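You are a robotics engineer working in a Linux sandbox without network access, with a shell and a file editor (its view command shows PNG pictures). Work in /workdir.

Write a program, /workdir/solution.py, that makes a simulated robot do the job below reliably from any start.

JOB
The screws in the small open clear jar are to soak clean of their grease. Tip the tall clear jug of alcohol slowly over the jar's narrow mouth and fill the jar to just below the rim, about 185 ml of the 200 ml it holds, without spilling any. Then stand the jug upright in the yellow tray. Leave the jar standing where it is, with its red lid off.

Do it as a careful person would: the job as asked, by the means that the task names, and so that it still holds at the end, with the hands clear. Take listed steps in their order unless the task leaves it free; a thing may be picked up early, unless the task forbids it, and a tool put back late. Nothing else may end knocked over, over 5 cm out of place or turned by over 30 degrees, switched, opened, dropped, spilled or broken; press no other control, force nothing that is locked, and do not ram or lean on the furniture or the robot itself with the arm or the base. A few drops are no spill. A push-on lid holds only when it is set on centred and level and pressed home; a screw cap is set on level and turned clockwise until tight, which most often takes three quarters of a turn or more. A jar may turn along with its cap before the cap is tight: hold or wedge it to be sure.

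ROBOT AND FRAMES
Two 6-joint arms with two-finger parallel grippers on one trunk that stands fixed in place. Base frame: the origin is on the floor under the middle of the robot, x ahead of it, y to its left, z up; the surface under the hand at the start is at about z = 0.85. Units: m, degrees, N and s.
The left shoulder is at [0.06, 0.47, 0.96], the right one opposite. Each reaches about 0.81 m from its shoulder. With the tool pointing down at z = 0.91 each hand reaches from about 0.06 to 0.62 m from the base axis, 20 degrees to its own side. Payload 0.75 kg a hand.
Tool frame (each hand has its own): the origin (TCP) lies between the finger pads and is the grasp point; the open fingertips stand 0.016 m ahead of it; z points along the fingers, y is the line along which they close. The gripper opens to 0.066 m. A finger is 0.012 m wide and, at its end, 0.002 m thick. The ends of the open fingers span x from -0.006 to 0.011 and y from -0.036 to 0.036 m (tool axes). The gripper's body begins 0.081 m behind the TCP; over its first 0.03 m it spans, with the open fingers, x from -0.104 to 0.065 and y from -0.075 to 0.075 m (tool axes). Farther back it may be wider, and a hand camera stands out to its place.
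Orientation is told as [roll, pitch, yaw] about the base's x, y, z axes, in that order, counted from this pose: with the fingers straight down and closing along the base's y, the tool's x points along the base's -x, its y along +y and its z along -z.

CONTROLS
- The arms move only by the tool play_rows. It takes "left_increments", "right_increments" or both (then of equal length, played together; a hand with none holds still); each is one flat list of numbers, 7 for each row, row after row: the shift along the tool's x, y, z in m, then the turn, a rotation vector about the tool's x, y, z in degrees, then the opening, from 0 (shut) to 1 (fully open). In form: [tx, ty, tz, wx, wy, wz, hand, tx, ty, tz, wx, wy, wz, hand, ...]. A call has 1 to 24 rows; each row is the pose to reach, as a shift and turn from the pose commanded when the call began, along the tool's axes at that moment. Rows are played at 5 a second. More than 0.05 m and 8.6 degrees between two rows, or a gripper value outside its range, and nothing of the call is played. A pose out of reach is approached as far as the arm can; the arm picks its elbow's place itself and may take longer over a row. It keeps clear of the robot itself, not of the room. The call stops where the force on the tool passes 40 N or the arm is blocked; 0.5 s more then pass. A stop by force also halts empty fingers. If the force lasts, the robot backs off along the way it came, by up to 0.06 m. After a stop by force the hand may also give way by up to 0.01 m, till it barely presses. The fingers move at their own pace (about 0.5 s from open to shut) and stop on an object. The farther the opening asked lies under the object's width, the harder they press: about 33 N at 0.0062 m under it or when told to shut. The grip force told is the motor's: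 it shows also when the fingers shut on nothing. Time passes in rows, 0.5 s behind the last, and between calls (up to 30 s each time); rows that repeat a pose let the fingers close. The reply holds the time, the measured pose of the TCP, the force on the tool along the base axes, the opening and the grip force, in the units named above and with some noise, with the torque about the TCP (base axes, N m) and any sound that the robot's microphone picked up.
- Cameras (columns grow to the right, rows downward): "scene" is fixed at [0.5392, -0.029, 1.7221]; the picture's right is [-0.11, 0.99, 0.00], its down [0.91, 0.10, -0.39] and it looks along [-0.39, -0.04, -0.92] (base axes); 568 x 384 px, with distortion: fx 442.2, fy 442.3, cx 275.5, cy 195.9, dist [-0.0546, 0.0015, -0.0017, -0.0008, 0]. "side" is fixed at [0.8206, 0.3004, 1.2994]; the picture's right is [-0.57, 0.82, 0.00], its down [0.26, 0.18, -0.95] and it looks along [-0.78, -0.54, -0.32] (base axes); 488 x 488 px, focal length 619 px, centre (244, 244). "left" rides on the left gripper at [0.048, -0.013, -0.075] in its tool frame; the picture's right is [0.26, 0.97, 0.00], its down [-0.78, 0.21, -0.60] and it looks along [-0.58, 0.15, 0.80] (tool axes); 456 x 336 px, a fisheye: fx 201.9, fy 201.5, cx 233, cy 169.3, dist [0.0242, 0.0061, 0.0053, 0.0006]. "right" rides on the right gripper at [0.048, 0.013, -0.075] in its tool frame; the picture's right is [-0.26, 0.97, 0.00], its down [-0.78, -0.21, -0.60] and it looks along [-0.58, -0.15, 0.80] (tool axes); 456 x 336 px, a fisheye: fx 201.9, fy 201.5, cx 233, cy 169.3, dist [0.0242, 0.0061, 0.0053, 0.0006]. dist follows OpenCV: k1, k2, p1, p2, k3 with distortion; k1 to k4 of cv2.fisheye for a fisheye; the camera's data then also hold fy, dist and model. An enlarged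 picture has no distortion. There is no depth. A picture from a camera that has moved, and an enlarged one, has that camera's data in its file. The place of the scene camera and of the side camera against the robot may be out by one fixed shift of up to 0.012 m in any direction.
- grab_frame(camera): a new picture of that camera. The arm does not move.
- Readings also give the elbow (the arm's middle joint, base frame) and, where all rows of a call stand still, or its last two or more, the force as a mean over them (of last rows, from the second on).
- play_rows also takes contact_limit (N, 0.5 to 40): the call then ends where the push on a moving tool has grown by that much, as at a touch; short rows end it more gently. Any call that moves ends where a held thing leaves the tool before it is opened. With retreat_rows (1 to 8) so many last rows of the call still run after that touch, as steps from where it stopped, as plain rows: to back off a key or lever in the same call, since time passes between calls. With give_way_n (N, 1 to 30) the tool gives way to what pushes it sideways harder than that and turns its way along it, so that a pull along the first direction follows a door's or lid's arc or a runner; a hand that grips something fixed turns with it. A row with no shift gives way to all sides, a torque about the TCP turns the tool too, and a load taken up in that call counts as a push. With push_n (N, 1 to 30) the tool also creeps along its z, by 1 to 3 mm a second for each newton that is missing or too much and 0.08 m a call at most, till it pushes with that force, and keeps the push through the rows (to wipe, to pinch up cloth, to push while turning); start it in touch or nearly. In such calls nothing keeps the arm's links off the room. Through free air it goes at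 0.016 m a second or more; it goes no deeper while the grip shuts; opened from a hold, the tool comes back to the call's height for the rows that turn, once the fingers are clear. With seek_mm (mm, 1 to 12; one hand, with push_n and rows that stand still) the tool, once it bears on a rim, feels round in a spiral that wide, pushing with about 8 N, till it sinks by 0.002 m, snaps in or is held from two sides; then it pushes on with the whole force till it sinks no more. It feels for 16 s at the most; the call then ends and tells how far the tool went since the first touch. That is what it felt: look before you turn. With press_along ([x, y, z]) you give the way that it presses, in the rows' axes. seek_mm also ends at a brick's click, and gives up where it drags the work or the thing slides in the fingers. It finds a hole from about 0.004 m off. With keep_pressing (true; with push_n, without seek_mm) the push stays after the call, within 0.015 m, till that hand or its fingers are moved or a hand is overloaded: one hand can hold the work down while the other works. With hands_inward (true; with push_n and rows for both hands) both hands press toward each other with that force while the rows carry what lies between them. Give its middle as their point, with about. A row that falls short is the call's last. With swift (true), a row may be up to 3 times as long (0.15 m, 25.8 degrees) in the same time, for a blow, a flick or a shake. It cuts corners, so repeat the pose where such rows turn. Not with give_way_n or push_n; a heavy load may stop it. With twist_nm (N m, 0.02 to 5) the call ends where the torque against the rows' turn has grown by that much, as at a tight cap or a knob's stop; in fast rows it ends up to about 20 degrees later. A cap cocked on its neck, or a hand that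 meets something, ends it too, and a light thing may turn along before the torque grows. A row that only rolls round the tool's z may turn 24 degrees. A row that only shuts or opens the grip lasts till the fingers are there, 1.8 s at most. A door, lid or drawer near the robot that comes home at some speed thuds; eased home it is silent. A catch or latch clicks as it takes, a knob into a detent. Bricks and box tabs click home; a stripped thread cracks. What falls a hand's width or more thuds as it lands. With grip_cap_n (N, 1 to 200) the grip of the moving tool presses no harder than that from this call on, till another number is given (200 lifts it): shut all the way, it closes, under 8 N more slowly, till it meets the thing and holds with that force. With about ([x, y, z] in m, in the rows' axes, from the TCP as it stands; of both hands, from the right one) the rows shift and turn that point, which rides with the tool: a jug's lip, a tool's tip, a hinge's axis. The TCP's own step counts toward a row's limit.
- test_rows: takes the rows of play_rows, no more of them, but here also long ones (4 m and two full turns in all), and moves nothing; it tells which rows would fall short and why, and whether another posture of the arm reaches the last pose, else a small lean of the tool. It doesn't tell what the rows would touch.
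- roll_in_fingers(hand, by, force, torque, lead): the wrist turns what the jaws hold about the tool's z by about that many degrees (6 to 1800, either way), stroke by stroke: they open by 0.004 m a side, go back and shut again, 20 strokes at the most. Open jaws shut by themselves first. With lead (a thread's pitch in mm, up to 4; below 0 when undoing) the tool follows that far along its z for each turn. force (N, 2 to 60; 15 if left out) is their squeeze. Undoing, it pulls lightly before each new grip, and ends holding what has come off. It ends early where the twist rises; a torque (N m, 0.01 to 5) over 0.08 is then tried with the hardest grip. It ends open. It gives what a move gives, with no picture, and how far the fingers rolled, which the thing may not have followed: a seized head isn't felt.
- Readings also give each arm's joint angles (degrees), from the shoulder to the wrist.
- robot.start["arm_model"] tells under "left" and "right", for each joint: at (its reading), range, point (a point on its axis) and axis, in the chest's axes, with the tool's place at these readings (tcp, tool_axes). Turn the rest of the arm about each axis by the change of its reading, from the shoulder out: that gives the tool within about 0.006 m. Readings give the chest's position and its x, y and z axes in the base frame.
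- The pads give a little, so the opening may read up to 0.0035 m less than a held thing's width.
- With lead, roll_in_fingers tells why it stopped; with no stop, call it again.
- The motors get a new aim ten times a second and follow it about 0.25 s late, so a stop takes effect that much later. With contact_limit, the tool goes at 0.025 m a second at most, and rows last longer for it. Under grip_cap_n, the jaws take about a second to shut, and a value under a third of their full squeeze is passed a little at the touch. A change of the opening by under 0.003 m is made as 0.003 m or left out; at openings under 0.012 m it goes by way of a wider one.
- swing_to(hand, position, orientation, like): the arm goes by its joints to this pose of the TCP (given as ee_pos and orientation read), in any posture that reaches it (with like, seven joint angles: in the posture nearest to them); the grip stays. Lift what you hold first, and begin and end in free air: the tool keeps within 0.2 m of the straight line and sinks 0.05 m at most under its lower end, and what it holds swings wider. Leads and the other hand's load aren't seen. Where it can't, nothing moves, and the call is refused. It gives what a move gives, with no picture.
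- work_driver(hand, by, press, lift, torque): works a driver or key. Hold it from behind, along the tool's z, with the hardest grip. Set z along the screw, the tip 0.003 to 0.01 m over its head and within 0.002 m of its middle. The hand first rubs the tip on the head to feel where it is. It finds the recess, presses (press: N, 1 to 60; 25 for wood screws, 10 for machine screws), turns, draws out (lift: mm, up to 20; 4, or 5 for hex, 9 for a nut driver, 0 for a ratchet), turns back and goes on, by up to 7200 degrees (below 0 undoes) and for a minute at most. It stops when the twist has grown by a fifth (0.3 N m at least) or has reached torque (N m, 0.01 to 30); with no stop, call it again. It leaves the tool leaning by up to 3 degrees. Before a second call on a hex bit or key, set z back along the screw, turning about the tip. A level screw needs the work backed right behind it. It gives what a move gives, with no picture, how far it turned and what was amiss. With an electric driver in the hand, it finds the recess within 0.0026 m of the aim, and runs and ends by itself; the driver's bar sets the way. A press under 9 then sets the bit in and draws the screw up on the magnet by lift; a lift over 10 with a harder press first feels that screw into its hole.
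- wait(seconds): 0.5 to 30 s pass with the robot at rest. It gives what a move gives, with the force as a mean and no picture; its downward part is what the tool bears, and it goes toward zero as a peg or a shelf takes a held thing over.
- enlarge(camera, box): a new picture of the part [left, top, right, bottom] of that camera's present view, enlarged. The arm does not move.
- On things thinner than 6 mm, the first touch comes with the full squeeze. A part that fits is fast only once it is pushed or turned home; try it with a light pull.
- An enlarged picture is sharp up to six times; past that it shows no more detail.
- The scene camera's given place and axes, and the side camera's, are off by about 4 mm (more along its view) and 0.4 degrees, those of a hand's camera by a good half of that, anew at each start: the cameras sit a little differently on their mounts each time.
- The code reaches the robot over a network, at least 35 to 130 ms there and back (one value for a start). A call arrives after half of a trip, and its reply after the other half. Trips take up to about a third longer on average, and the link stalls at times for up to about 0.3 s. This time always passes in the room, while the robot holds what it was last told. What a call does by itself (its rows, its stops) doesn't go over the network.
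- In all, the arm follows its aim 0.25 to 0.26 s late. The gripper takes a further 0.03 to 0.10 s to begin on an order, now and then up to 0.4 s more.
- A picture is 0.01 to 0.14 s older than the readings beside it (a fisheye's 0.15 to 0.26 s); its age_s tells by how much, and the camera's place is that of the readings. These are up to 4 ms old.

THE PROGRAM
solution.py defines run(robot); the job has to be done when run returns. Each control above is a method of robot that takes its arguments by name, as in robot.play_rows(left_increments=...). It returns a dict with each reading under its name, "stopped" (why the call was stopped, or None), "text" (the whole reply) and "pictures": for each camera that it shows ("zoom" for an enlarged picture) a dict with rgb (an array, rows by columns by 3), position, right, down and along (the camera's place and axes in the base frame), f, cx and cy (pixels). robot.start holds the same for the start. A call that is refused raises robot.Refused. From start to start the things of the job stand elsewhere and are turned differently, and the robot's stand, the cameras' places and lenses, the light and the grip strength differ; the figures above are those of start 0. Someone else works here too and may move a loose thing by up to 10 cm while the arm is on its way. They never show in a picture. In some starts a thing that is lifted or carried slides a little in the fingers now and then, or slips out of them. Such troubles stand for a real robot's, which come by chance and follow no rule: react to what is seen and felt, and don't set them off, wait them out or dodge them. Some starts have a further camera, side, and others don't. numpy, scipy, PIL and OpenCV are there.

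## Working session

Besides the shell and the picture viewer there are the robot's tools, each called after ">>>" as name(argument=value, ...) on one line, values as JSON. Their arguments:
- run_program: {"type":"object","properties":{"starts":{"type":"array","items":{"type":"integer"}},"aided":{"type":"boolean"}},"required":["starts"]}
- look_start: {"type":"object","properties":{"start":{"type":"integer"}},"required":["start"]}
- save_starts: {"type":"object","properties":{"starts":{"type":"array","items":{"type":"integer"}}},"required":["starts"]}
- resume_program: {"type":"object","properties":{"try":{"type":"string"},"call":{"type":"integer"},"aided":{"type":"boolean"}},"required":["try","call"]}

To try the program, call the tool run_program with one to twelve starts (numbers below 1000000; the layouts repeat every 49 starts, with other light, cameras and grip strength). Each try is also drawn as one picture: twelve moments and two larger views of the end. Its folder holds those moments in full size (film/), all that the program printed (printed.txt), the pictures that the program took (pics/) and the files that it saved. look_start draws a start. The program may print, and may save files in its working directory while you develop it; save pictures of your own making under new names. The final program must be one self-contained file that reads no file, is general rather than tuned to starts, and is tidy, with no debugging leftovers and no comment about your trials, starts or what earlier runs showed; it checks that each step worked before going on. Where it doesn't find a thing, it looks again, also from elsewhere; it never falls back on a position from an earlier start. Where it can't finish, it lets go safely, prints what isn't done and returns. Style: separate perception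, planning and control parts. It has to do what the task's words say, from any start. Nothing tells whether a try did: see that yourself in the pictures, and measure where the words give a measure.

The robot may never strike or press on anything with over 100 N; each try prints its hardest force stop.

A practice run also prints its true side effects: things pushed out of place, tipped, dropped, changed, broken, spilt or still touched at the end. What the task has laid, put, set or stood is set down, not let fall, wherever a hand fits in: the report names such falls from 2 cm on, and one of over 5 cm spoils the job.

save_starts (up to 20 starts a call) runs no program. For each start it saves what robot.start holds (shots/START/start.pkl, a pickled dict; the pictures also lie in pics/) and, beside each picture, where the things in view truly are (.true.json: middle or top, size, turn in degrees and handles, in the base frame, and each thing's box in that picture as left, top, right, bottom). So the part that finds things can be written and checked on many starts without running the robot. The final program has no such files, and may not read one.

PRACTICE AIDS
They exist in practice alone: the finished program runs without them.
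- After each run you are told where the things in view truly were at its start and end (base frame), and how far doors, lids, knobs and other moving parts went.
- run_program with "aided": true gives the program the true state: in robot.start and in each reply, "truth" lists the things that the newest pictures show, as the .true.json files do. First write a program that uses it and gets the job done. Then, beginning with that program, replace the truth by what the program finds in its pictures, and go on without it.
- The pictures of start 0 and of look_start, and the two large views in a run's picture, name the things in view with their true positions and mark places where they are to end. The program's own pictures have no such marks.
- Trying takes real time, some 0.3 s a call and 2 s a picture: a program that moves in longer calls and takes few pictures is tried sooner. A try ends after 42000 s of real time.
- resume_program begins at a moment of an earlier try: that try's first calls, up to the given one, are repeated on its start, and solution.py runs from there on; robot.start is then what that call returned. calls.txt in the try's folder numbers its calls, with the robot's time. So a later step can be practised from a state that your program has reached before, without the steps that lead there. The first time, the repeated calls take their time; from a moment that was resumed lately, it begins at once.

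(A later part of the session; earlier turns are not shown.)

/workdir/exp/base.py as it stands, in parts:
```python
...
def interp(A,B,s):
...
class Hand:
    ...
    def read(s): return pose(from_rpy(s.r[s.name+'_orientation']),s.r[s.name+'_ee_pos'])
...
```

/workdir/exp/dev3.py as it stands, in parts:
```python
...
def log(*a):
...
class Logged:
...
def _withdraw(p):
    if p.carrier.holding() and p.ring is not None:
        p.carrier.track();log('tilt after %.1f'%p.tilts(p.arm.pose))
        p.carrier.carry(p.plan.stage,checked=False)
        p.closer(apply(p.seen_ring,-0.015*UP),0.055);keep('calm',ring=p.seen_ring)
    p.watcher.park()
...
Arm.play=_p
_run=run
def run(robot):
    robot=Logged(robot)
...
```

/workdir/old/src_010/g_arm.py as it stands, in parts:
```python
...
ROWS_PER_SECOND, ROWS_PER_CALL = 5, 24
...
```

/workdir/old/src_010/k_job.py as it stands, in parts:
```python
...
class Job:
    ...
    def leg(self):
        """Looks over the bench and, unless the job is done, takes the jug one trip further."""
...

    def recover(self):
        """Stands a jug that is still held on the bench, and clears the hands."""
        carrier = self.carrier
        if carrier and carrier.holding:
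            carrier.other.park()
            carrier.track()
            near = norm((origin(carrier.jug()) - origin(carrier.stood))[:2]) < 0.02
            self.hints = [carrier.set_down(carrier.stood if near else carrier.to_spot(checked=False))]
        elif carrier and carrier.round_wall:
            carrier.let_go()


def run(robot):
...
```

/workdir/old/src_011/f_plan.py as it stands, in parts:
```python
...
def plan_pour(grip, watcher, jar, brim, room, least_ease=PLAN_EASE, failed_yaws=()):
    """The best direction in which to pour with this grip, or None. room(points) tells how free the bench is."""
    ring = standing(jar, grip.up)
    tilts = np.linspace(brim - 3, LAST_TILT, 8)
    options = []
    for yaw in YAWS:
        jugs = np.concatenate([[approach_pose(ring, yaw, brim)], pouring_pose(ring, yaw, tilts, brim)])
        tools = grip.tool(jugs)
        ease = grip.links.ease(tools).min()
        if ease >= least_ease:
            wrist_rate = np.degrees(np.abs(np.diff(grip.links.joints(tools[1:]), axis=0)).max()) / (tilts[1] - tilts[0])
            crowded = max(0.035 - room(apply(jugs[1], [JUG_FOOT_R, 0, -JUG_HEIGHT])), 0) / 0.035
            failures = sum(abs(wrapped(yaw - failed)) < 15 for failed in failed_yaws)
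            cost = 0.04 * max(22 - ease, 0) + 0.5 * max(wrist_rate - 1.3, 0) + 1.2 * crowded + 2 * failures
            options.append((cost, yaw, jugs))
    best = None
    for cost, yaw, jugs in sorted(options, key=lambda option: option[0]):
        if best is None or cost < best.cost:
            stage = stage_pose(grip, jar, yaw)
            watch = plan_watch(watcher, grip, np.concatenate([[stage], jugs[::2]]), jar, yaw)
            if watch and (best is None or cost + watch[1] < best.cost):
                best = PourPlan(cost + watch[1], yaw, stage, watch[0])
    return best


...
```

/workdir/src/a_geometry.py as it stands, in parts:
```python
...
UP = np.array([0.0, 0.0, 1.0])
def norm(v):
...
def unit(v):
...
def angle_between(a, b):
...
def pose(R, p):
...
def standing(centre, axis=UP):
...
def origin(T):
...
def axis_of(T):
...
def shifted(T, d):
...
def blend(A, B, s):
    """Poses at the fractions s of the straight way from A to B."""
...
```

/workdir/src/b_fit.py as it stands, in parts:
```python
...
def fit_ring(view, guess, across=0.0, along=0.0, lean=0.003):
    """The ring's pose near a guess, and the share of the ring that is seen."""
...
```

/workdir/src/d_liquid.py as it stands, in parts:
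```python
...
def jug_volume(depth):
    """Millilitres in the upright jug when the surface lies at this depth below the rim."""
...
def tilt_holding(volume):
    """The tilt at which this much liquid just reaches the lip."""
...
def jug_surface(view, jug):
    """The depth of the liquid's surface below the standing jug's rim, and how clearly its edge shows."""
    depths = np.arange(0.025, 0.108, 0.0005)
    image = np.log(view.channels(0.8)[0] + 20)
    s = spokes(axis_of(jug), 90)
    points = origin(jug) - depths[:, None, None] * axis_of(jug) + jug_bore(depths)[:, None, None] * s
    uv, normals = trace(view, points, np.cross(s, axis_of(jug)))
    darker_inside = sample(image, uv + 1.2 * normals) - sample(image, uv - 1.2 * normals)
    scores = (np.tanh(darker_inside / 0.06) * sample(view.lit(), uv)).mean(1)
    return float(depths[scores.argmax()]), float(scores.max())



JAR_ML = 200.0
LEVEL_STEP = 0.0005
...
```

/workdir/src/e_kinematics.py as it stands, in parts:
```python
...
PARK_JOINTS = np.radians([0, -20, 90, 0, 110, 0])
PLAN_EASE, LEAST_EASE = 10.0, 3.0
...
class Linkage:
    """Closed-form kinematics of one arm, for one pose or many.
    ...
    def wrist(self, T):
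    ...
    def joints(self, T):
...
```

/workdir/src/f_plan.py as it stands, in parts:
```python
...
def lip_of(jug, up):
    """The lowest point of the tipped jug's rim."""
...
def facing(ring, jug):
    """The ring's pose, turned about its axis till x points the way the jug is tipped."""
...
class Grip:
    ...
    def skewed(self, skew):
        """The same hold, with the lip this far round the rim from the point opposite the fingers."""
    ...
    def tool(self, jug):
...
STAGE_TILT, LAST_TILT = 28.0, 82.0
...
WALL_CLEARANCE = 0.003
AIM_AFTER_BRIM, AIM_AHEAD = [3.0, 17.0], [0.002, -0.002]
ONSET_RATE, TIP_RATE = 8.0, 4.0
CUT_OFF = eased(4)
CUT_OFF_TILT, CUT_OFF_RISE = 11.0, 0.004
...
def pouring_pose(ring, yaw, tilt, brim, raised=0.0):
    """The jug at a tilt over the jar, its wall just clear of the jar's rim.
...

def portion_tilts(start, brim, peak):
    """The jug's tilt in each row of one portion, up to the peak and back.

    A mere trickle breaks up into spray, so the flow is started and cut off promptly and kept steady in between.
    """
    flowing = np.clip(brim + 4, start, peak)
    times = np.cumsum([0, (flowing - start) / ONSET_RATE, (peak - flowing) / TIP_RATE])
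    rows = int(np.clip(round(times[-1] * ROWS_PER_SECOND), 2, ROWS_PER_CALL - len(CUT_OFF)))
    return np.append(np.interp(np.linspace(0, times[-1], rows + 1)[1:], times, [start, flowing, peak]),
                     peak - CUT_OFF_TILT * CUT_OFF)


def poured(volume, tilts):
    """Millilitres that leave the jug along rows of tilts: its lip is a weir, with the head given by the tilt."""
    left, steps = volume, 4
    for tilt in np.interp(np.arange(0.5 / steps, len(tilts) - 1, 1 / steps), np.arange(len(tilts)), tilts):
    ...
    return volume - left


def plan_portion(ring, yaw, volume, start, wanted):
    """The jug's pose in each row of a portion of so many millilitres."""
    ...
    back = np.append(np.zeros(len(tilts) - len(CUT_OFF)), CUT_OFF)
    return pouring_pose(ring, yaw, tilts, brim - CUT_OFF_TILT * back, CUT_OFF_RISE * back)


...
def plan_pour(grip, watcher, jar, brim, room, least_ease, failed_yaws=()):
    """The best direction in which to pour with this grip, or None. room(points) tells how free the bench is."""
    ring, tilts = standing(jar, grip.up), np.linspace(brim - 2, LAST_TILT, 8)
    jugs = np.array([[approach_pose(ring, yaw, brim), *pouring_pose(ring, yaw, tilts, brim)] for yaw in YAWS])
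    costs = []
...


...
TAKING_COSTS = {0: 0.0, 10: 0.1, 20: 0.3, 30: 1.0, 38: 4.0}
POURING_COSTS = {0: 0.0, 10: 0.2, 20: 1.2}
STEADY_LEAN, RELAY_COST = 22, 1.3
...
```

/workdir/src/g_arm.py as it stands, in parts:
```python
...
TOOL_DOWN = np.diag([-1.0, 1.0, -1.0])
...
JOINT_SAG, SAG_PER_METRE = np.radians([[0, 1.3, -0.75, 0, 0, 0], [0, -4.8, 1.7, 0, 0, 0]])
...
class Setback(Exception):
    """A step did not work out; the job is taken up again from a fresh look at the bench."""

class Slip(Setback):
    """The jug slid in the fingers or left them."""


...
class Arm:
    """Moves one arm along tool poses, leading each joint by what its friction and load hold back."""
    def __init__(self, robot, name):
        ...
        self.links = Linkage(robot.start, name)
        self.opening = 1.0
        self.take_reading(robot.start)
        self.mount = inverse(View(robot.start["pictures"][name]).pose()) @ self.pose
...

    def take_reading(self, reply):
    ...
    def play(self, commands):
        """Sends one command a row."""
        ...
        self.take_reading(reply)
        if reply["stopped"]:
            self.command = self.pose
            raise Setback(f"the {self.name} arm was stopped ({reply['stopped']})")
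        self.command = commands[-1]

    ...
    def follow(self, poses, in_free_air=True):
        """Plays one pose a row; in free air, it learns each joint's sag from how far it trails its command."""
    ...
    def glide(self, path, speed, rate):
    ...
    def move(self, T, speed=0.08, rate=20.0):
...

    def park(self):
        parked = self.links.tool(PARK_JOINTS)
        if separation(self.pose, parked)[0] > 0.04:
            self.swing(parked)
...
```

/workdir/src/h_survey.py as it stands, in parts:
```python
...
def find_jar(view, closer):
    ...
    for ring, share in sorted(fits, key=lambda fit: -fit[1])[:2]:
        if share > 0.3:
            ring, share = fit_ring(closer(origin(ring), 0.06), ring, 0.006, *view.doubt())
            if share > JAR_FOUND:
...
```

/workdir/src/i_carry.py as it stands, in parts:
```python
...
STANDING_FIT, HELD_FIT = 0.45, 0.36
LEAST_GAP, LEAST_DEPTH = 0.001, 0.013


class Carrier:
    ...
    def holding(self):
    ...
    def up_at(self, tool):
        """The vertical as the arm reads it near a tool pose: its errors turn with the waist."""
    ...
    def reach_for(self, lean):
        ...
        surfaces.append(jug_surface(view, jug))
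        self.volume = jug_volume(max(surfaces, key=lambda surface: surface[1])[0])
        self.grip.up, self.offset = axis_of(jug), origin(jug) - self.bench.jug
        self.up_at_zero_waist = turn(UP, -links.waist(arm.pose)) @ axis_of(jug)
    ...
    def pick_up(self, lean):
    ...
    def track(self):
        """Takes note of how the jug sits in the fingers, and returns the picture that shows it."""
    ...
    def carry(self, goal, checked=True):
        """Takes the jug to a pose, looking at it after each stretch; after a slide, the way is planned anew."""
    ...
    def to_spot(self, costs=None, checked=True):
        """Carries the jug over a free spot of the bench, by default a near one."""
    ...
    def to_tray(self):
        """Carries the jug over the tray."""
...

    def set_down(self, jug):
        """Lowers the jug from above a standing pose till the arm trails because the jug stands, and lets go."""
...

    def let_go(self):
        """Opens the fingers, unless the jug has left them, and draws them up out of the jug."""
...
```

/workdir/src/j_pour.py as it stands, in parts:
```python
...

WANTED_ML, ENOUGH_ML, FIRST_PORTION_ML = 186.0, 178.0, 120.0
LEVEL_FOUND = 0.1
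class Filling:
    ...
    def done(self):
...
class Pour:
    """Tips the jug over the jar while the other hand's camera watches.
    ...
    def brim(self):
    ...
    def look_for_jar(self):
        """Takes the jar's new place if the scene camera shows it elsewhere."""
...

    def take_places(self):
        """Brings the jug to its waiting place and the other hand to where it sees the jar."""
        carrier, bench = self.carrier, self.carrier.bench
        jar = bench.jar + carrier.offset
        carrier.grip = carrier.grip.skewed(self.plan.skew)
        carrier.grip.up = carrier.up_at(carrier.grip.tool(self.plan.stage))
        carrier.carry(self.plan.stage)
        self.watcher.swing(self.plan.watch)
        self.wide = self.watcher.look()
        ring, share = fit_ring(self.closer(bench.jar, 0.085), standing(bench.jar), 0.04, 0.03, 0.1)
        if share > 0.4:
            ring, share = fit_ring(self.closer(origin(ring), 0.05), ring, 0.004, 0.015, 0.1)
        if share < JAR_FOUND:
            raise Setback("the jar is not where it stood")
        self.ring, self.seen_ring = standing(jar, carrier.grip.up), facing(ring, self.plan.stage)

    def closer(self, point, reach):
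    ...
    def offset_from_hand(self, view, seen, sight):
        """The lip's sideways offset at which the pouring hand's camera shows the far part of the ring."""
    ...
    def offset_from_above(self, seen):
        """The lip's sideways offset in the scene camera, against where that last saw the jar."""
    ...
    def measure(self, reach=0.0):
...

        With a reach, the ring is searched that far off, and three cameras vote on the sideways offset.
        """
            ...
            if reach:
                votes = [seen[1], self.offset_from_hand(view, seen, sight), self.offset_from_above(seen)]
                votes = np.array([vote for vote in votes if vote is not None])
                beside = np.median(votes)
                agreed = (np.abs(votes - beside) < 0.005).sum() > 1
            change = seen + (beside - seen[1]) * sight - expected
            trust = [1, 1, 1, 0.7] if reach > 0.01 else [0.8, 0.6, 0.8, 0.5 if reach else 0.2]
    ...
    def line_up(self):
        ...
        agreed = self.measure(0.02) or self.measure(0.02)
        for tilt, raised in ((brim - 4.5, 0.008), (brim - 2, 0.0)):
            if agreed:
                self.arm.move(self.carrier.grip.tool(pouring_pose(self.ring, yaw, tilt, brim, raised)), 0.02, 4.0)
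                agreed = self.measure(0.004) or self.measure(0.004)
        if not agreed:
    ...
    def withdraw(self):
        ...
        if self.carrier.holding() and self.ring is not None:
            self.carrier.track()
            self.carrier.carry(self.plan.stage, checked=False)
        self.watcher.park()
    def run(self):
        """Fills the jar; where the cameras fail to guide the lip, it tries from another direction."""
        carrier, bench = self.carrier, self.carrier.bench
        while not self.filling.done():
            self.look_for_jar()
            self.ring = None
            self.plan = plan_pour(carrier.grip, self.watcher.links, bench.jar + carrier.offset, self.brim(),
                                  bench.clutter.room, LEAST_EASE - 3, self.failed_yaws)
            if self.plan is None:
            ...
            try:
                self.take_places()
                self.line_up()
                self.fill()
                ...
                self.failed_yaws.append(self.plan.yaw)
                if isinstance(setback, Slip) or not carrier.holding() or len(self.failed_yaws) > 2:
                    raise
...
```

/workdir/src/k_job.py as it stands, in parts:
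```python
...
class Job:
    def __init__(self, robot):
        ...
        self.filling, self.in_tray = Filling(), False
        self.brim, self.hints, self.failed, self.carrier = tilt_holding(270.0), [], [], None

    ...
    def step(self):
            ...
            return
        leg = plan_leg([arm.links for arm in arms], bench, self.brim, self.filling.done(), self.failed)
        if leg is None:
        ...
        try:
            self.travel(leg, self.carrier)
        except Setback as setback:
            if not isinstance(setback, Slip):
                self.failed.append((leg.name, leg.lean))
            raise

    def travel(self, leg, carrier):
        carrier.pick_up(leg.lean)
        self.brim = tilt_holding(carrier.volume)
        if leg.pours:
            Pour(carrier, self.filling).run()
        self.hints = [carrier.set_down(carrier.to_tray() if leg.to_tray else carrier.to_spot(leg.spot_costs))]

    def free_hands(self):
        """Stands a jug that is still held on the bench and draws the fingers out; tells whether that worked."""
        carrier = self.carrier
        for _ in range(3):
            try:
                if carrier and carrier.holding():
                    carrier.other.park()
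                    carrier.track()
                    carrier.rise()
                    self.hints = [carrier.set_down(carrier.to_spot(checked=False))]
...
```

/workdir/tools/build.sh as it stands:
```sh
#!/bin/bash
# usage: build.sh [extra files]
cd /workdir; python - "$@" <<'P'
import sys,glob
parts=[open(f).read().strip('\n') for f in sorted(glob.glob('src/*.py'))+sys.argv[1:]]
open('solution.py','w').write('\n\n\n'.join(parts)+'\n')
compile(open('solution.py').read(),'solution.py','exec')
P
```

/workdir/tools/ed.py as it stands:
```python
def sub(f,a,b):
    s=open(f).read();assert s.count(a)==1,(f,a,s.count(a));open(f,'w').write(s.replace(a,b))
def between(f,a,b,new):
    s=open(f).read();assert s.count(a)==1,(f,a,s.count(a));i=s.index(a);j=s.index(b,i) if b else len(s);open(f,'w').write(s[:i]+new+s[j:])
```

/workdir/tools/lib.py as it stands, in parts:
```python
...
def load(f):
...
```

```bash
cd /workdir; cat > /tmp/e2.py <<'E'
exec(open('tools/ed.py').read())
P='src/f_plan.py'
sub(P,'POURING_COSTS = {0: 0.0, 10: 0.2, 20: 1.2}','POURING_COSTS = {0: 0.0, 10: 0.2, 20: 1.4}')
sub(P,'''AIM_AFTER_BRIM, AIM_AHEAD = [3.0, 17.0], [0.002, -0.002]
ONSET_RATE, TIP_RATE = 8.0, 4.0''','''AIM_AFTER_BRIM, AIM_AHEAD = [2.0, 7.0], [0.001, -0.003]
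LINE_UP = ((5.5, 0.008), (3.5, 0.0))
ONSET_RATE, ONSET_TILT, TIP_RATE = 8.0, 3.0, 4.0''')
between(P,'def portion_tilts(','def poured(','''def portion_tilts(start, brim, peak):
    """The jug's tilt in each row of one portion: up to the peak, or as far as one call gets, and back.

    A mere trickle breaks up into spray, so the flow is started and cut off promptly and kept steady in between.
    """
    flowing = np.clip(brim + ONSET_TILT, start, peak)
    times = np.cumsum([0, (flowing - start) / ONSET_RATE, (peak - flowing) / TIP_RATE])
    duration = min(times[-1], (ROWS_PER_CALL - len(CUT_OFF)) / ROWS_PER_SECOND)
    rows = max(2, round(duration * ROWS_PER_SECOND))
    tilts = np.interp(np.linspace(0, duration, rows + 1)[1:], times, [start, flowing, peak])
    return np.append(tilts, tilts[-1] - CUT_OFF_TILT * CUT_OFF)


''')
sub(P,'pouring_pose(ring, yaw, tilts, brim - CUT_OFF_TILT * back, CUT_OFF_RISE * back)','pouring_pose(ring, yaw, tilts, brim + (tilts - brim) * back, CUT_OFF_RISE * back)')
sub(P,'np.linspace(brim - 2, LAST_TILT, 8)','np.linspace(brim - 3, LAST_TILT, 8)')
A='src/g_arm.py'
sub(A,'''class Slip(Setback):''','''class Stop(Setback):
    """A move ended early because of the force on the tool."""


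class Slip(Setback):''')
sub(A,'''        self.opening = 1.0
''','''        self.opening, self.stopped = 1.0, False
''')
sub(A,'''        if reply["stopped"]:
            self.command = self.pose
            raise Setback(f"the {self.name} arm was stopped ({reply['stopped']})")
''','''        self.stopped = bool(reply["stopped"])
        if self.stopped:
            self.command = self.pose
            raise Stop(f"the {self.name} arm was stopped ({reply['stopped']})")
''')
sub(A,'''    def park(self):
        parked = self.links.tool(PARK_JOINTS)
''','''    def recover(self):
        """After a stop far out, raises the shoulder and then bends the elbow: singly, they read as less force."""
        if self.stopped and np.degrees(self.links.joints(self.pose)[2]) < 45:
            for shoulder, elbow in ((-10, -2), (2, 14)):
                change = np.outer(np.linspace(0, 1, 20), np.radians([0, shoulder, elbow, 0, 0, 0]))
                wrists = self.links.wrist(self.links.tool(self.links.joints(self.pose) + change))
                self.glide(pose(self.pose[:3, :3], origin(self.pose) + wrists - wrists[0]), 0.05, 20.0)

    def park(self):
        self.recover()
        parked = self.links.tool(PARK_JOINTS)
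''')
C='src/i_carry.py'
sub(C,'''        self.volume = jug_volume(max(surfaces, key=lambda surface: surface[1])[0])
''','''        depths, clearness = np.array(surfaces).T
        self.volume = jug_volume(depths[clearness > 0.55 * clearness.max()].mean()) + VOLUME_MARGIN
''')
sub(C,'''LEAST_GAP, LEAST_DEPTH = 0.001, 0.013
''','''LEAST_GAP, LEAST_DEPTH = 0.001, 0.013
VOLUME_MARGIN = 4.0
''')
between(C,'    def set_down(','    def let_go(','''    def lower(self, up):
        """Lowers the jug in small steps till the arm trails because the jug stands."""
        arm, start, step = self.arm, self.arm.pose, 0.005
        for depth in np.arange(step, 0.06, step):
            before, aim = arm.pose, shifted(start, -depth * up)
            try:
                arm.follow(blend(shifted(aim, step * up), aim, np.arange(1, 4) / 3), in_free_air=False)
            except Stop:
                if depth < 0.012:
                    raise
                arm.move(before, 0.03)
                return
            trail, progress = (origin(arm.pose) - origin(aim)) @ up, (origin(before) - origin(arm.pose)) @ up
            if trail > 1.2 * step and progress < step / 2:
                return
        raise Setback("the jug does not come to stand")

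    def set_down(self, jug):
        """Stands the jug from above a standing pose, lets go and returns its place on the bench."""
        self.arm.move(self.grip.tool(shifted(jug, 0.016 * axis_of(jug))), 0.05)
        self.track()
        self.lower(axis_of(jug))
        place = origin(self.jug()) - self.offset
        self.let_go()
        return place

''')
J='src/j_pour.py'
sub(J,'WANTED_ML, ENOUGH_ML, FIRST_PORTION_ML = 186.0, 178.0, 120.0','WANTED_ML, ENOUGH_ML, FIRST_PORTION_ML = 186.0, 178.0, 115.0')
sub(J,'''        jar = bench.jar + carrier.offset
        carrier.grip = carrier.grip.skewed(self.plan.skew)
        carrier.grip.up = carrier.up_at(carrier.grip.tool(self.plan.stage))
''','''        carrier.grip = carrier.grip.skewed(self.plan.skew)
''')
sub(J,'self.closer(bench.jar, 0.085), standing(bench.jar), 0.04, 0.03, 0.1)','self.closer(bench.jar, 0.12), standing(bench.jar), 0.075, 0.03, 0.1)')
sub(J,'''        if share > 0.4:
            ring, share = fit_ring(self.closer(origin(ring), 0.05), ring, 0.004, 0.015, 0.1)''','''        if share > 0.3:
            ring, share = fit_ring(self.closer(origin(ring), 0.05), ring, 0.006, 0.015, 0.1)''')
sub(J,'''        self.ring, self.seen_ring = standing(jar, carrier.grip.up), facing(ring, self.plan.stage)
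''','''        self.ring = standing(bench.jar + carrier.offset, carrier.grip.up)
        self.seen_ring = facing(ring, self.plan.stage)
''')
sub(J,'''    def take_places(self):''','''    def choose_direction(self):
        """Plans the pour, and once more with the vertical as the arm will read it there."""
        carrier, bench, grip = self.carrier, self.carrier.bench, self.carrier.grip
        jar = bench.jar + carrier.offset
        grip.up = carrier.up_at(pose(TOOL_DOWN, jar))
        for again in (False, True):
            if again:
                grip.up = carrier.up_at(grip.skewed(self.plan.skew).tool(self.plan.stage))
            self.plan = plan_pour(grip, self.watcher.links, jar, self.brim(), bench.clutter.room, LEAST_EASE,
                                  self.failed_yaws)
            if self.plan is None:
                raise Setback("the jar is out of reach")

    def take_places(self):''')
sub(J,'''                votes = [seen[1], self.offset_from_hand(view, seen, sight), self.offset_from_above(seen)]
                votes = np.array([vote for vote in votes if vote is not None])
                beside = np.median(votes)
                agreed = (np.abs(votes - beside) < 0.005).sum() > 1
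''','''                votes = [vote for vote in (self.offset_from_hand(view, seen, sight), self.offset_from_above(seen))
                         if vote is not None]
                beside = np.median([seen[1], *votes, *votes])
                support = sum(abs(vote - beside) < 0.005 for vote in votes) + (abs(seen[1] - beside) < 0.010)
                agreed = support > (0 if reach > 0.01 else 1)
''')
sub(J,'''        With a reach, the ring is searched that far off, and three cameras vote on the sideways offset.''','''        With a reach, the ring is searched that far off, and three cameras vote on the sideways offset; the
        watching one, which looks along that way, counts least.''')
sub(J,'''        for tilt, raised in ((brim - 4.5, 0.008), (brim - 2, 0.0)):
            if agreed:
                self.arm.move(self.carrier.grip.tool(pouring_pose(self.ring, yaw, tilt, brim, raised)), 0.02, 4.0)
''','''        for short, raised in LINE_UP:
            if agreed:
                jug = pouring_pose(self.ring, yaw, brim - short, brim, raised)
                self.arm.move(self.carrier.grip.tool(jug), 0.02, 4.0)
''')
sub(J,'''            self.carrier.track()
            self.carrier.carry(self.plan.stage, checked=False)''','''            self.arm.recover()
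            self.carrier.track()
            self.carrier.carry(self.plan.stage, checked=False)''')
between(J,'        carrier, bench = self.carrier, self.carrier.bench\n        while not','            try:\n                self.take_places','''        while not self.filling.done():
            self.look_for_jar()
            self.ring = None
            self.choose_direction()
''')
sub(J,'not carrier.holding() or len(self.failed_yaws) > 2','not self.carrier.holding() or len(self.failed_yaws) > 2')
K='src/k_job.py'
sub(K,'self.brim, self.hints, self.failed, self.carrier = tilt_holding(270.0), [], [], None','self.brim, self.hints, self.failures, self.carrier = tilt_holding(290.0), [], Counter(), None')
sub(K,'self.filling.done(), self.failed)','self.filling.done(), self.failures)')
between(K,'''        try:
            self.travel(leg''','    def free_hands','''        self.travel(leg, self.carrier)

    def travel(self, leg, carrier):
        """Picks the jug up, pours if the leg says so, and stands it; what fails is noted for the next plan."""
        part = "take"
        try:
            carrier.pick_up(leg.lean)
            self.brim = tilt_holding(carrier.volume)
            if leg.pours:
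                part = "pour"
                Pour(carrier, self.filling).run()
                part = "take"
            self.hints = [carrier.set_down(carrier.to_tray() if leg.to_tray else carrier.to_spot(leg.spot_costs))]
        except Setback as setback:
            self.failures[part, leg.name, leg.lean] += not isinstance(setback, Slip)
            raise

''')
sub(K,'''                    carrier.other.park()
                    carrier.track()''','''                    carrier.other.park()
                    carrier.arm.recover()
                    carrier.track()''')
sub('src/d_liquid.py','return float(depths[scores.argmax()]), float(scores.max())\n\n\n\n','return float(depths[scores.argmax()]), float(scores.max())\n\n\n')
sub('exp/dev3.py','''        p.carrier.track();log('tilt''','''        p.arm.recover();p.carrier.track();log('tilt''')
E
python /tmp/e2.py; tools/build.sh exp/dev3.py; cat > my/t14.py <<'E'
exec(open('tools/lib.py').read())
ring=standing(np.zeros(3))
for V in (230,270,320):
    v=V;start=tilt_holding(v)-3.5;ml=0
    for goal in (115,186):
        J=plan_portion(ring,0,v,start,goal-ml);t=angle_between(UP,axis_of(J));a=poured(v,[start,*t]);L=np.array([lip_of(j,UP) for j in J])
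        print(V,'brim %.1f'%tilt_holding(v),'rows',len(t),'amount %.0f'%a,'\n  tilt',t.round(1),'\n  ahead',(L[:,0]*1e3).round(1),'\n  h',(L[:,2]*1e3-15.5).round(0))
        v-=a;ml+=a;start=t[-1]
E
python my/t14.py
```

```text
230 brim 58.6 rows 24 amount 108 
  tilt [56.7 58.3 59.9 61.5 62.4 63.2 64.  64.8 65.6 66.4 67.2 68.  68.8 69.6 70.4 71.2 72.  72.8 73.6 74.4 72.8 68.9 65.  63.4] 
  ahead [ 1.   1.   1.   0.3 -0.4 -1.  -1.7 -2.3 -3.  -3.  -3.  -3.  -3.  -3.  -3.  -3.  -3.  -3.  -3.  -3.  -3.  -1.5  1.   1. ] 
  h [19. 18. 17. 16. 15. 14. 13. 13. 12. 12. 11. 11. 11. 10. 10. 10.  9.  9.  9.  8. 10. 13. 17. 19.]
230 brim 69.0 rows 23 amount 78 
  tilt [65.  66.6 68.3 69.9 71.5 72.6 73.4 74.2 75.  75.8 76.6 77.4 78.3 79.1 79.9 80.7 81.5 82.3 83.1 81.5 77.6 73.7 72.1] 
  ahead [ 1.   1.   1.   1.   0.6 -0.2 -0.9 -1.5 -2.2 -2.8 -3.  -3.  -3.  -3.  -3.  -3.  -3.  -3.  -3.  -3.  -0.8  1.   1. ] 
  h [14. 13. 12. 11. 11. 10.  9.  9.  8.  8.  7.  7.  7.  6.  6.  6.  5.  5.  5.  6.  9. 13. 14.]
270 brim 54.7 rows 24 amount 108 
  tilt [52.8 54.4 56.  57.6 58.5 59.3 60.1 60.9 61.7 62.5 63.3 64.1 64.9 65.7 66.5 67.3 68.1 68.9 69.7 70.5 68.9 65.  61.1 59.5] 
  ahead [ 1.   1.   1.   0.3 -0.4 -1.  -1.7 -2.3 -3.  -3.  -3.  -3.  -3.  -3.  -3.  -3.  -3.  -3.  -3.  -3.  -3.  -1.5  1.   1. ] 
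  h [22. 21. 20. 18. 17. 16. 16. 15. 14. 14. 13. 13. 12. 12. 12. 11. 11. 11. 10. 10. 11. 15. 20. 21.]
270 brim 65.0 rows 22 amount 78 
  tilt [61.1 62.7 64.3 66.  67.6 68.6 69.4 70.2 71.  71.8 72.7 73.5 74.3 75.1 75.9 76.7 77.5 78.3 76.7 72.8 69.  67.3] 
  ahead [ 1.   1.   1.   1.   0.5 -0.3 -0.9 -1.6 -2.2 -2.9 -3.  -3.  -3.  -3.  -3.  -3.  -3.  -3.  -3.  -0.5  1.   1. ] 
  h [16. 15. 14. 14. 12. 12. 11. 10. 10.  9.  9.  9.  8.  8.  8.  7.  7.  7.  8. 12. 15. 17.]
320 brim 48.7 rows 24 amount 95 
  tilt [46.8 48.4 50.  51.6 52.5 53.3 54.1 54.9 55.7 56.5 57.3 58.1 58.9 59.7 60.5 61.3 62.1 62.9 63.7 64.5 62.8 59.  55.1 53.5] 
  ahead [ 1.   1.   1.   0.3 -0.4 -1.  -1.7 -2.3 -3.  -3.  -3.  -3.  -3.  -3.  -3.  -3.  -3.  -3.  -3.  -3.  -3.  -1.5  1.   1. ] 
  h [26. 25. 24. 22. 21. 20. 19. 18. 17. 17. 16. 16. 15. 15. 15. 14. 14. 13. 13. 13. 14. 18. 24. 25.]
320 brim 59.1 rows 23 amount 91 
  tilt [55.1 56.7 58.3 60.  61.6 62.6 63.5 64.3 65.1 65.9 66.7 67.5 68.3 69.1 69.9 70.8 71.6 72.4 73.2 71.6 67.7 63.8 62.2] 
  ahead [ 1.   1.   1.   1.   0.6 -0.3 -0.9 -1.6 -2.2 -2.9 -3.  -3.  -3.  -3.  -3.  -3.  -3.  -3.  -3.  -3.  -0.9  1.   1. ] 
  h [20. 19. 18. 17. 16. 15. 14. 13. 13. 12. 12. 11. 11. 11. 10. 10.  9.  9.  9. 10. 14. 18. 20.]
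```

```bash
cd /workdir; python - <<'E'
import pickle,numpy as np
s=pickle.load(open('shots/0/start.pkl','rb'))
m={k:{kk:np.array(vv).tolist() for kk,vv in v.items()} for k,v in s['arm_model'].items() if k in('left','right')}
open('exp/e5.py','w').write(f'''MODEL={m!r}
def run(robot):
    robot=Logged(robot)
    a=Arm.__new__(Arm);a.robot,a.name=robot,'right';a.links=Linkage({{'arm_model':MODEL,'chest position':[0,0,0.96]}},'right')
    a.opening,a.stopped=0.0,True;a.take_reading(robot.start);a.command,a.sag=a.pose,JOINT_SAG
    print(np.degrees(a.links.joints(a.pose)),origin(a.pose))
    for k in range(3):
        try:
            a.recover();print('recovered',np.degrees(a.links.joints(a.pose)),origin(a.pose))
            a.move(shifted(a.pose,0.08*unit((a.links.shoulder-origin(a.pose))*[1,1,0])));print('inward',np.degrees(a.links.joints(a.pose)),origin(a.pose));break
        except Setback as e: print(e,np.degrees(a.links.joints(a.pose)),origin(a.pose))
''')
E
tools/build.sh exp/dev3.py exp/e5.py
```

```text
(no output)
```

>>> resume_program(try="012_start24", call=40)

```text
start 24: the program ran to its end; ended at 52 s after 3 calls; force stops 4, the hardest at 40 N; side effects: alcohol jug tipped; alcohol jug is still touched; picture: runs/013_start24/film.png
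truly, at the start (base frame, m): alcohol jug middle [0.416, -0.123, 0.91], turned 173.0 degrees; screw jar middle [0.464, 0.04, 0.891], turned 168.0 degrees; kitting tray floor top [0.275, -0.113, 0.853], turned -90.0 degrees; kitting tray middle [0.275, -0.113, 0.865], turned -90.0 degrees; lid middle [0.35, 0.25, 0.857], turned -90.0 degrees; test cube middle [0.55, 0.1, 0.865], turned -80.0 degrees; power bank middle [0.55, -0.27, 0.86], turned 10.0 degrees; power bank middle [0.56, -0.12, 0.86], turned -10.0 degrees; test cube middle [0.58, 0.03, 0.865], turned -105.0 degrees; battery drawer middle [0.39, -0.321, 0.743], slid to 0.0 (shut 0.0, open 0.32)
truly, at the end (base frame, m): alcohol jug middle [0.469, 0.096, 0.953], turned 158.0 degrees; screw jar middle [0.464, 0.036, 0.891], turned 168.0 degrees; kitting tray floor top [0.275, -0.113, 0.853], turned -90.0 degrees; test cube middle [0.55, 0.1, 0.865], turned -80.0 degrees; test cube middle [0.58, 0.03, 0.865], turned -105.0 degrees; lid middle [0.35, 0.25, 0.857], turned -90.0 degrees; hub bearing middle [0.58, 0.275, 0.875], slid to 0.0 (shut 0.0, open 0.006); wheel hub middle [0.58, 0.275, 0.861], turned -90.0 degrees; kitting tray middle [0.275, -0.113, 0.865], turned -90.0 degrees; power bank middle [0.56, -0.12, 0.86], turned -10.0 degrees; hub bearing middle [0.56, 0.36, 0.875], slid to 0.0 (shut 0.0, open 0.006); wheel hub middle [0.56, 0.36, 0.861], turned -90.0 degrees; arbor press ram middle [0.77, 0.13, 1.041], slid to -0.0 (shut 0.0, open 0.06); load stand zero button middle [0.743, -0.063, 0.886], slid to -0.0 (shut 0.0, open 0.003); arbor press lever middle [0.796, 0.082, 1.184], turned to -0.0 degrees (shut 0.0, open 75.0); power bank middle [0.55, -0.27, 0.86], turned 10.0 degrees
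truly, parts that move: battery drawer slides from 0 (shut) to 320 (open) mm: 0 at the start, 0 to 0 on the way, 0 at the end; hub bearing slides from 0 (shut) to 6 (open) mm: 0 at the start, 0 to 0 on the way, 0 at the end; load stand ram slides from 0 (shut) to 60 (open) mm: -0 at the start, -0 to -0 on the way, -0 at the end; load stand zero button slides from 0 (shut) to 3 (open) mm: -0 at the start, -0 to -0 on the way, -0 at the end; wheel drawer slides from 0 (shut) to 320 (open) mm: 0 at the start, 0 to 0 on the way, 0 at the end; arbor press ram slides from 0 (shut) to 60 (open) mm: -0 at the start, -0 to -0 on the way, -0 at the end; arbor press lever turns from 0 (shut) to 75 (open) degrees: -0 at the start, -0 to -0 on the way, -0 at the end; crimper ram slides from 0 (shut) to 47 (open) mm: -0 at the start, -0 to -0 on the way, -0 at the end
[52.85   60.4551 25.0902 14.4539 50.2122 19.4104] [0.4547 0.1144 0.9958]
the right arm was stopped (stopped in row 8 (right hand): the force on the tool passed its limit at 40 N (the readings are from after the stop); the commanded pose is now the measured one) [52.8662 60.4838 23.658  13.4076 54.0205 20.7733] [0.4511 0.1086 0.9968]
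the right arm was stopped (stopped in row 4 (right hand): the force on the tool passed its limit at 40 N (the readings are from after the stop); the commanded pose is now the measured one) [52.8576 60.273  24.5923 13.4167 54.042  20.9189] [0.4499 0.1069 0.9923]
the right arm was stopped (stopped in row 7 (right hand): the force on the tool passed its limit at 40 N (the readings are from after the stop); the commanded pose is now the measured one) [52.8602 60.1853 23.6525 12.655  56.2511 22.1104] [0.4484 0.1031 0.995 ]
```

```bash
cd /workdir; python - <<'E'
s=open('exp/e5.py').read()
i=s.index('    for k in range(3):')
s=s[:i]+'''    def show(tag):
        r=robot.last;print(tag,'q',np.degrees(a.links.joints(a.pose))[[1,2,4]].round(1),'c',np.degrees(a.links.joints(a.command))[[1,2,4]].round(1),'F',r['right_contact_force'],'%.0f'%norm(np.array(r['right_contact_force'])))
    show('start')
    q=a.links.joints(a.pose)
    for d in [(-1,0,0),(-1,0,0),(-1,-.5,0),(-1,-.5,0),(-1,0,0),(-2,0,2),(-2,0,2),(-2,0,2),(1,0,0),(1,0,0),(0.5,1,-1),(0,1,-1),(0,2,-2),(0,2,-2),(0,4,-4),(0,4,-4)]:
        q=q+np.radians([0,d[0],d[1],0,d[2],0])
        try: a.play(blend(a.command,a.links.tool(q),[1/3,2/3,1]));show(d)
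        except Setback as e: show('STOP');q=a.links.joints(a.pose)
'''
open('exp/e6.py','w').write(s)
E
tools/build.sh exp/dev3.py exp/e6.py
```

```text
(no output)
```

>>> resume_program(try="012_start24", call=40)

```text
start 24: the program ran to its end; ended at 67 s after 16 calls; force stops 4, the hardest at 40 N; side effects: alcohol jug tipped; alcohol jug is still touched; picture: runs/014_start24/film.png
truly, at the start (base frame, m): alcohol jug middle [0.416, -0.123, 0.91], turned 173.0 degrees; screw jar middle [0.464, 0.04, 0.891], turned 168.0 degrees; kitting tray floor top [0.275, -0.113, 0.853], turned -90.0 degrees; kitting tray middle [0.275, -0.113, 0.865], turned -90.0 degrees; lid middle [0.35, 0.25, 0.857], turned -90.0 degrees; test cube middle [0.55, 0.1, 0.865], turned -80.0 degrees; power bank middle [0.55, -0.27, 0.86], turned 10.0 degrees; power bank middle [0.56, -0.12, 0.86], turned -10.0 degrees; test cube middle [0.58, 0.03, 0.865], turned -105.0 degrees; battery drawer middle [0.39, -0.321, 0.743], slid to 0.0 (shut 0.0, open 0.32)
truly, at the end (base frame, m): alcohol jug middle [0.468, 0.101, 0.92], turned 157.0 degrees; screw jar middle [0.465, 0.012, 0.891], turned 169.0 degrees; kitting tray floor top [0.275, -0.113, 0.853], turned -90.0 degrees; test cube middle [0.55, 0.1, 0.865], turned -80.0 degrees; test cube middle [0.58, 0.03, 0.865], turned -105.0 degrees; lid middle [0.35, 0.25, 0.857], turned -90.0 degrees; hub bearing middle [0.58, 0.275, 0.875], slid to 0.0 (shut 0.0, open 0.006); wheel hub middle [0.58, 0.275, 0.861], turned -90.0 degrees; kitting tray middle [0.275, -0.113, 0.865], turned -90.0 degrees; power bank middle [0.56, -0.12, 0.86], turned -10.0 degrees; hub bearing middle [0.56, 0.36,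 0.875], slid to 0.0 (shut 0.0, open 0.006); wheel hub middle [0.56, 0.36, 0.861], turned -90.0 degrees; arbor press ram middle [0.77, 0.13, 1.041], slid to -0.0 (shut 0.0, open 0.06); load stand zero button middle [0.743, -0.063, 0.886], slid to -0.0 (shut 0.0, open 0.003); power bank middle [0.55, -0.27, 0.86], turned 10.0 degrees; arbor press lever middle [0.796, 0.082, 1.184], turned to -0.0 degrees (shut 0.0, open 75.0)
truly, parts that move: battery drawer slides from 0 (shut) to 320 (open) mm: 0 at the start, 0 to 0 on the way, 0 at the end; hub bearing slides from 0 (shut) to 6 (open) mm: 0 at the start, 0 to 0 on the way, 0 at the end; arbor press ram slides from 0 (shut) to 60 (open) mm: -0 at the start, -0 to -0 on the way, -0 at the end; load stand zero button slides from 0 (shut) to 3 (open) mm: -0 at the start, -0 to -0 on the way, -0 at the end; arbor press lever turns from 0 (shut) to 75 (open) degrees: -0 at the start, -0 to -0 on the way, -0 at the end
[52.85   60.4551 25.0902 14.4539 50.2122 19.4104] [0.4547 0.1144 0.9958]
start q [60.5 25.1 50.2] c [60.5 25.1 50.2] F [-18.4, -24.6, -10.7] 33
(-1, 0, 0) q [60.5 24.3 50.9] c [59.5 25.1 50.2] F [-5.4, -7.6, -7.6] 12
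STOP q [60.3 25.5 50.5] c [60.3 25.5 50.5] F [10.3, 12.7, 3.7] 17
(-1, -0.5, 0) q [60.5 23.9 51.5] c [59.3 25.  50.5] F [-16.1, -21.0, -11.6] 29
(-1, -0.5, 0) q [60.4 24.5 50.8] c [58.3 24.5 50.5] F [23.6, 32.4, 0.5] 40
STOP q [60.2 25.4 50.5] c [60.2 25.4 50.5] F [9.0, 11.9, 3.6] 15
(-2, 0, 2) q [60.2 25.6 52.3] c [58.2 25.4 52.5] F [14.0, 17.9, -4.8] 23
STOP q [59.6 26.6 52.5] c [59.6 26.6 52.5] F [10.8, 14.0, 4.0] 18
(-2, 0, 2) q [59.7 26.3 54.8] c [57.6 26.6 54.5] F [6.3, 10.3, -6.9] 14
(1, 0, 0) q [59.7 26.4 54.6] c [58.6 26.6 54.5] F [4.3, 7.0, -2.6] 9
(1, 0, 0) q [59.7 26.2 55. ] c [59.6 26.6 54.5] F [-21.0, -28.4, -10.4] 37
(0.5, 1, -1) q [60.4 25.9 54.7] c [60.1 27.6 53.5] F [-12.6, -15.8, -3.1] 20
(0, 1, -1) q [60.2 27.2 53.5] c [60.1 28.6 52.5] F [6.8, 7.3, 4.6] 11
(0, 2, -2) q [60.2 29.4 51. ] c [60.1 30.6 50.5] F [11.4, 14.5, 7.9] 20
(0, 2, -2) q [59.5 31.2 48.9] c [60.1 32.6 48.5] F [14.1, 19.7, 13.8] 28
(0, 4, -4) q [58.4 34.3 44.8] c [60.1 36.6 44.5] F [12.3, 16.5, 19.1] 28
(0, 4, -4) q [57.  37.7 40.8] c [60.1 40.6 40.5] F [12.2, 20.0, 26.2] 35
```

```bash
cd /workdir; python - <<'E'
exec(open('tools/ed.py').read())
sub('src/g_arm.py','for shoulder, elbow in ((-10, -2), (2, 14)):','for shoulder, elbow in ((-11, -2), (1, 10)):')
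s=open('exp/dev3.py').read()
if 'top-up test' not in s:
    s=s.replace("_run=run\n","""# top-up test
_portion=Pour.portion
def _short(p,wanted):
    if START in (5,54) and 60<p.filling.ml<150: wanted-=13
    return _portion(p,wanted)
Pour.portion=_short
_run=run
""")
    open('exp/dev3.py','w').write(s)
E
tools/build.sh exp/dev3.py; python -m pyflakes solution.py 2>/dev/null | head; grep -n "def recover" -A9 solution.py; (python my/t9.py 1 3 11 24 32 37 > my/o1.txt; cat my/o1.txt)
```

```text
1219:    def recover(self):
1220-        """After a stop far out, raises the shoulder and then bends the elbow: singly, they read as less force."""
1221-        if self.stopped and np.degrees(self.links.joints(self.pose)[2]) < 45:
1222-            for shoulder, elbow in ((-11, -2), (1, 10)):
1223-                change = np.outer(np.linspace(0, 1, 20), np.radians([0, shoulder, elbow, 0, 0, 0]))
1224-                wrists = self.links.wrist(self.links.tool(self.links.joints(self.pose) + change))
1225-                self.glide(pose(self.pose[:3, :3], origin(self.pose) + wrists - wrists[0]), 0.05, 20.0)
1226-
1227-    def park(self):
1228-        self.recover()
1 R20 c3.5 e40 pour c1.8 sk-50 el45/52 r2.2 eye -115/0.35 [30 12][8 12][8 12] tray e36[11 12] t 2.6
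3 R20 c4.0 e40 spot 0.32,0.06 e32[28 5] | L0 c2.2 e31 pour c0.4 sk0 el45/54 r1.6 eye 100/0.31 [13 12][9 12][9 12] spot 0.32,0.08 e47[13 12] | L20 c0.5 e41 tray e37[16 5] t 5.3
11 R20 c4.0 e36 pour c2.3 sk-50 el38/46 r2.5 eye -115/0.31 [21 12][10 12][10 12] tray e44[18 12] t 2.7
24 R20 c3.5 e43 pour c1.8 sk-35 el42/50 r2.8 eye -115/0.31 [23 12][10 12][10 12] tray e38[24 12] t 2.6
32 R20 c4.0 e34 pour c2.3 sk-50 el40/47 r2.7 eye -115/0.31 [23 12][10 12][10 12] tray e41[20 12] t 2.6
37 R10 c4.3 e27 spot 0.41,-0.01 e28[9 2] | L20 c2.4 e14 spot 0.32,0.26 e34[33 8] | L0 c0.7 e47 pour c0.6 sk20 el46/56 r2.3 eye 100/0.27 [28 12][10 12][10 12] tray e34[19 12] t 5.0
```

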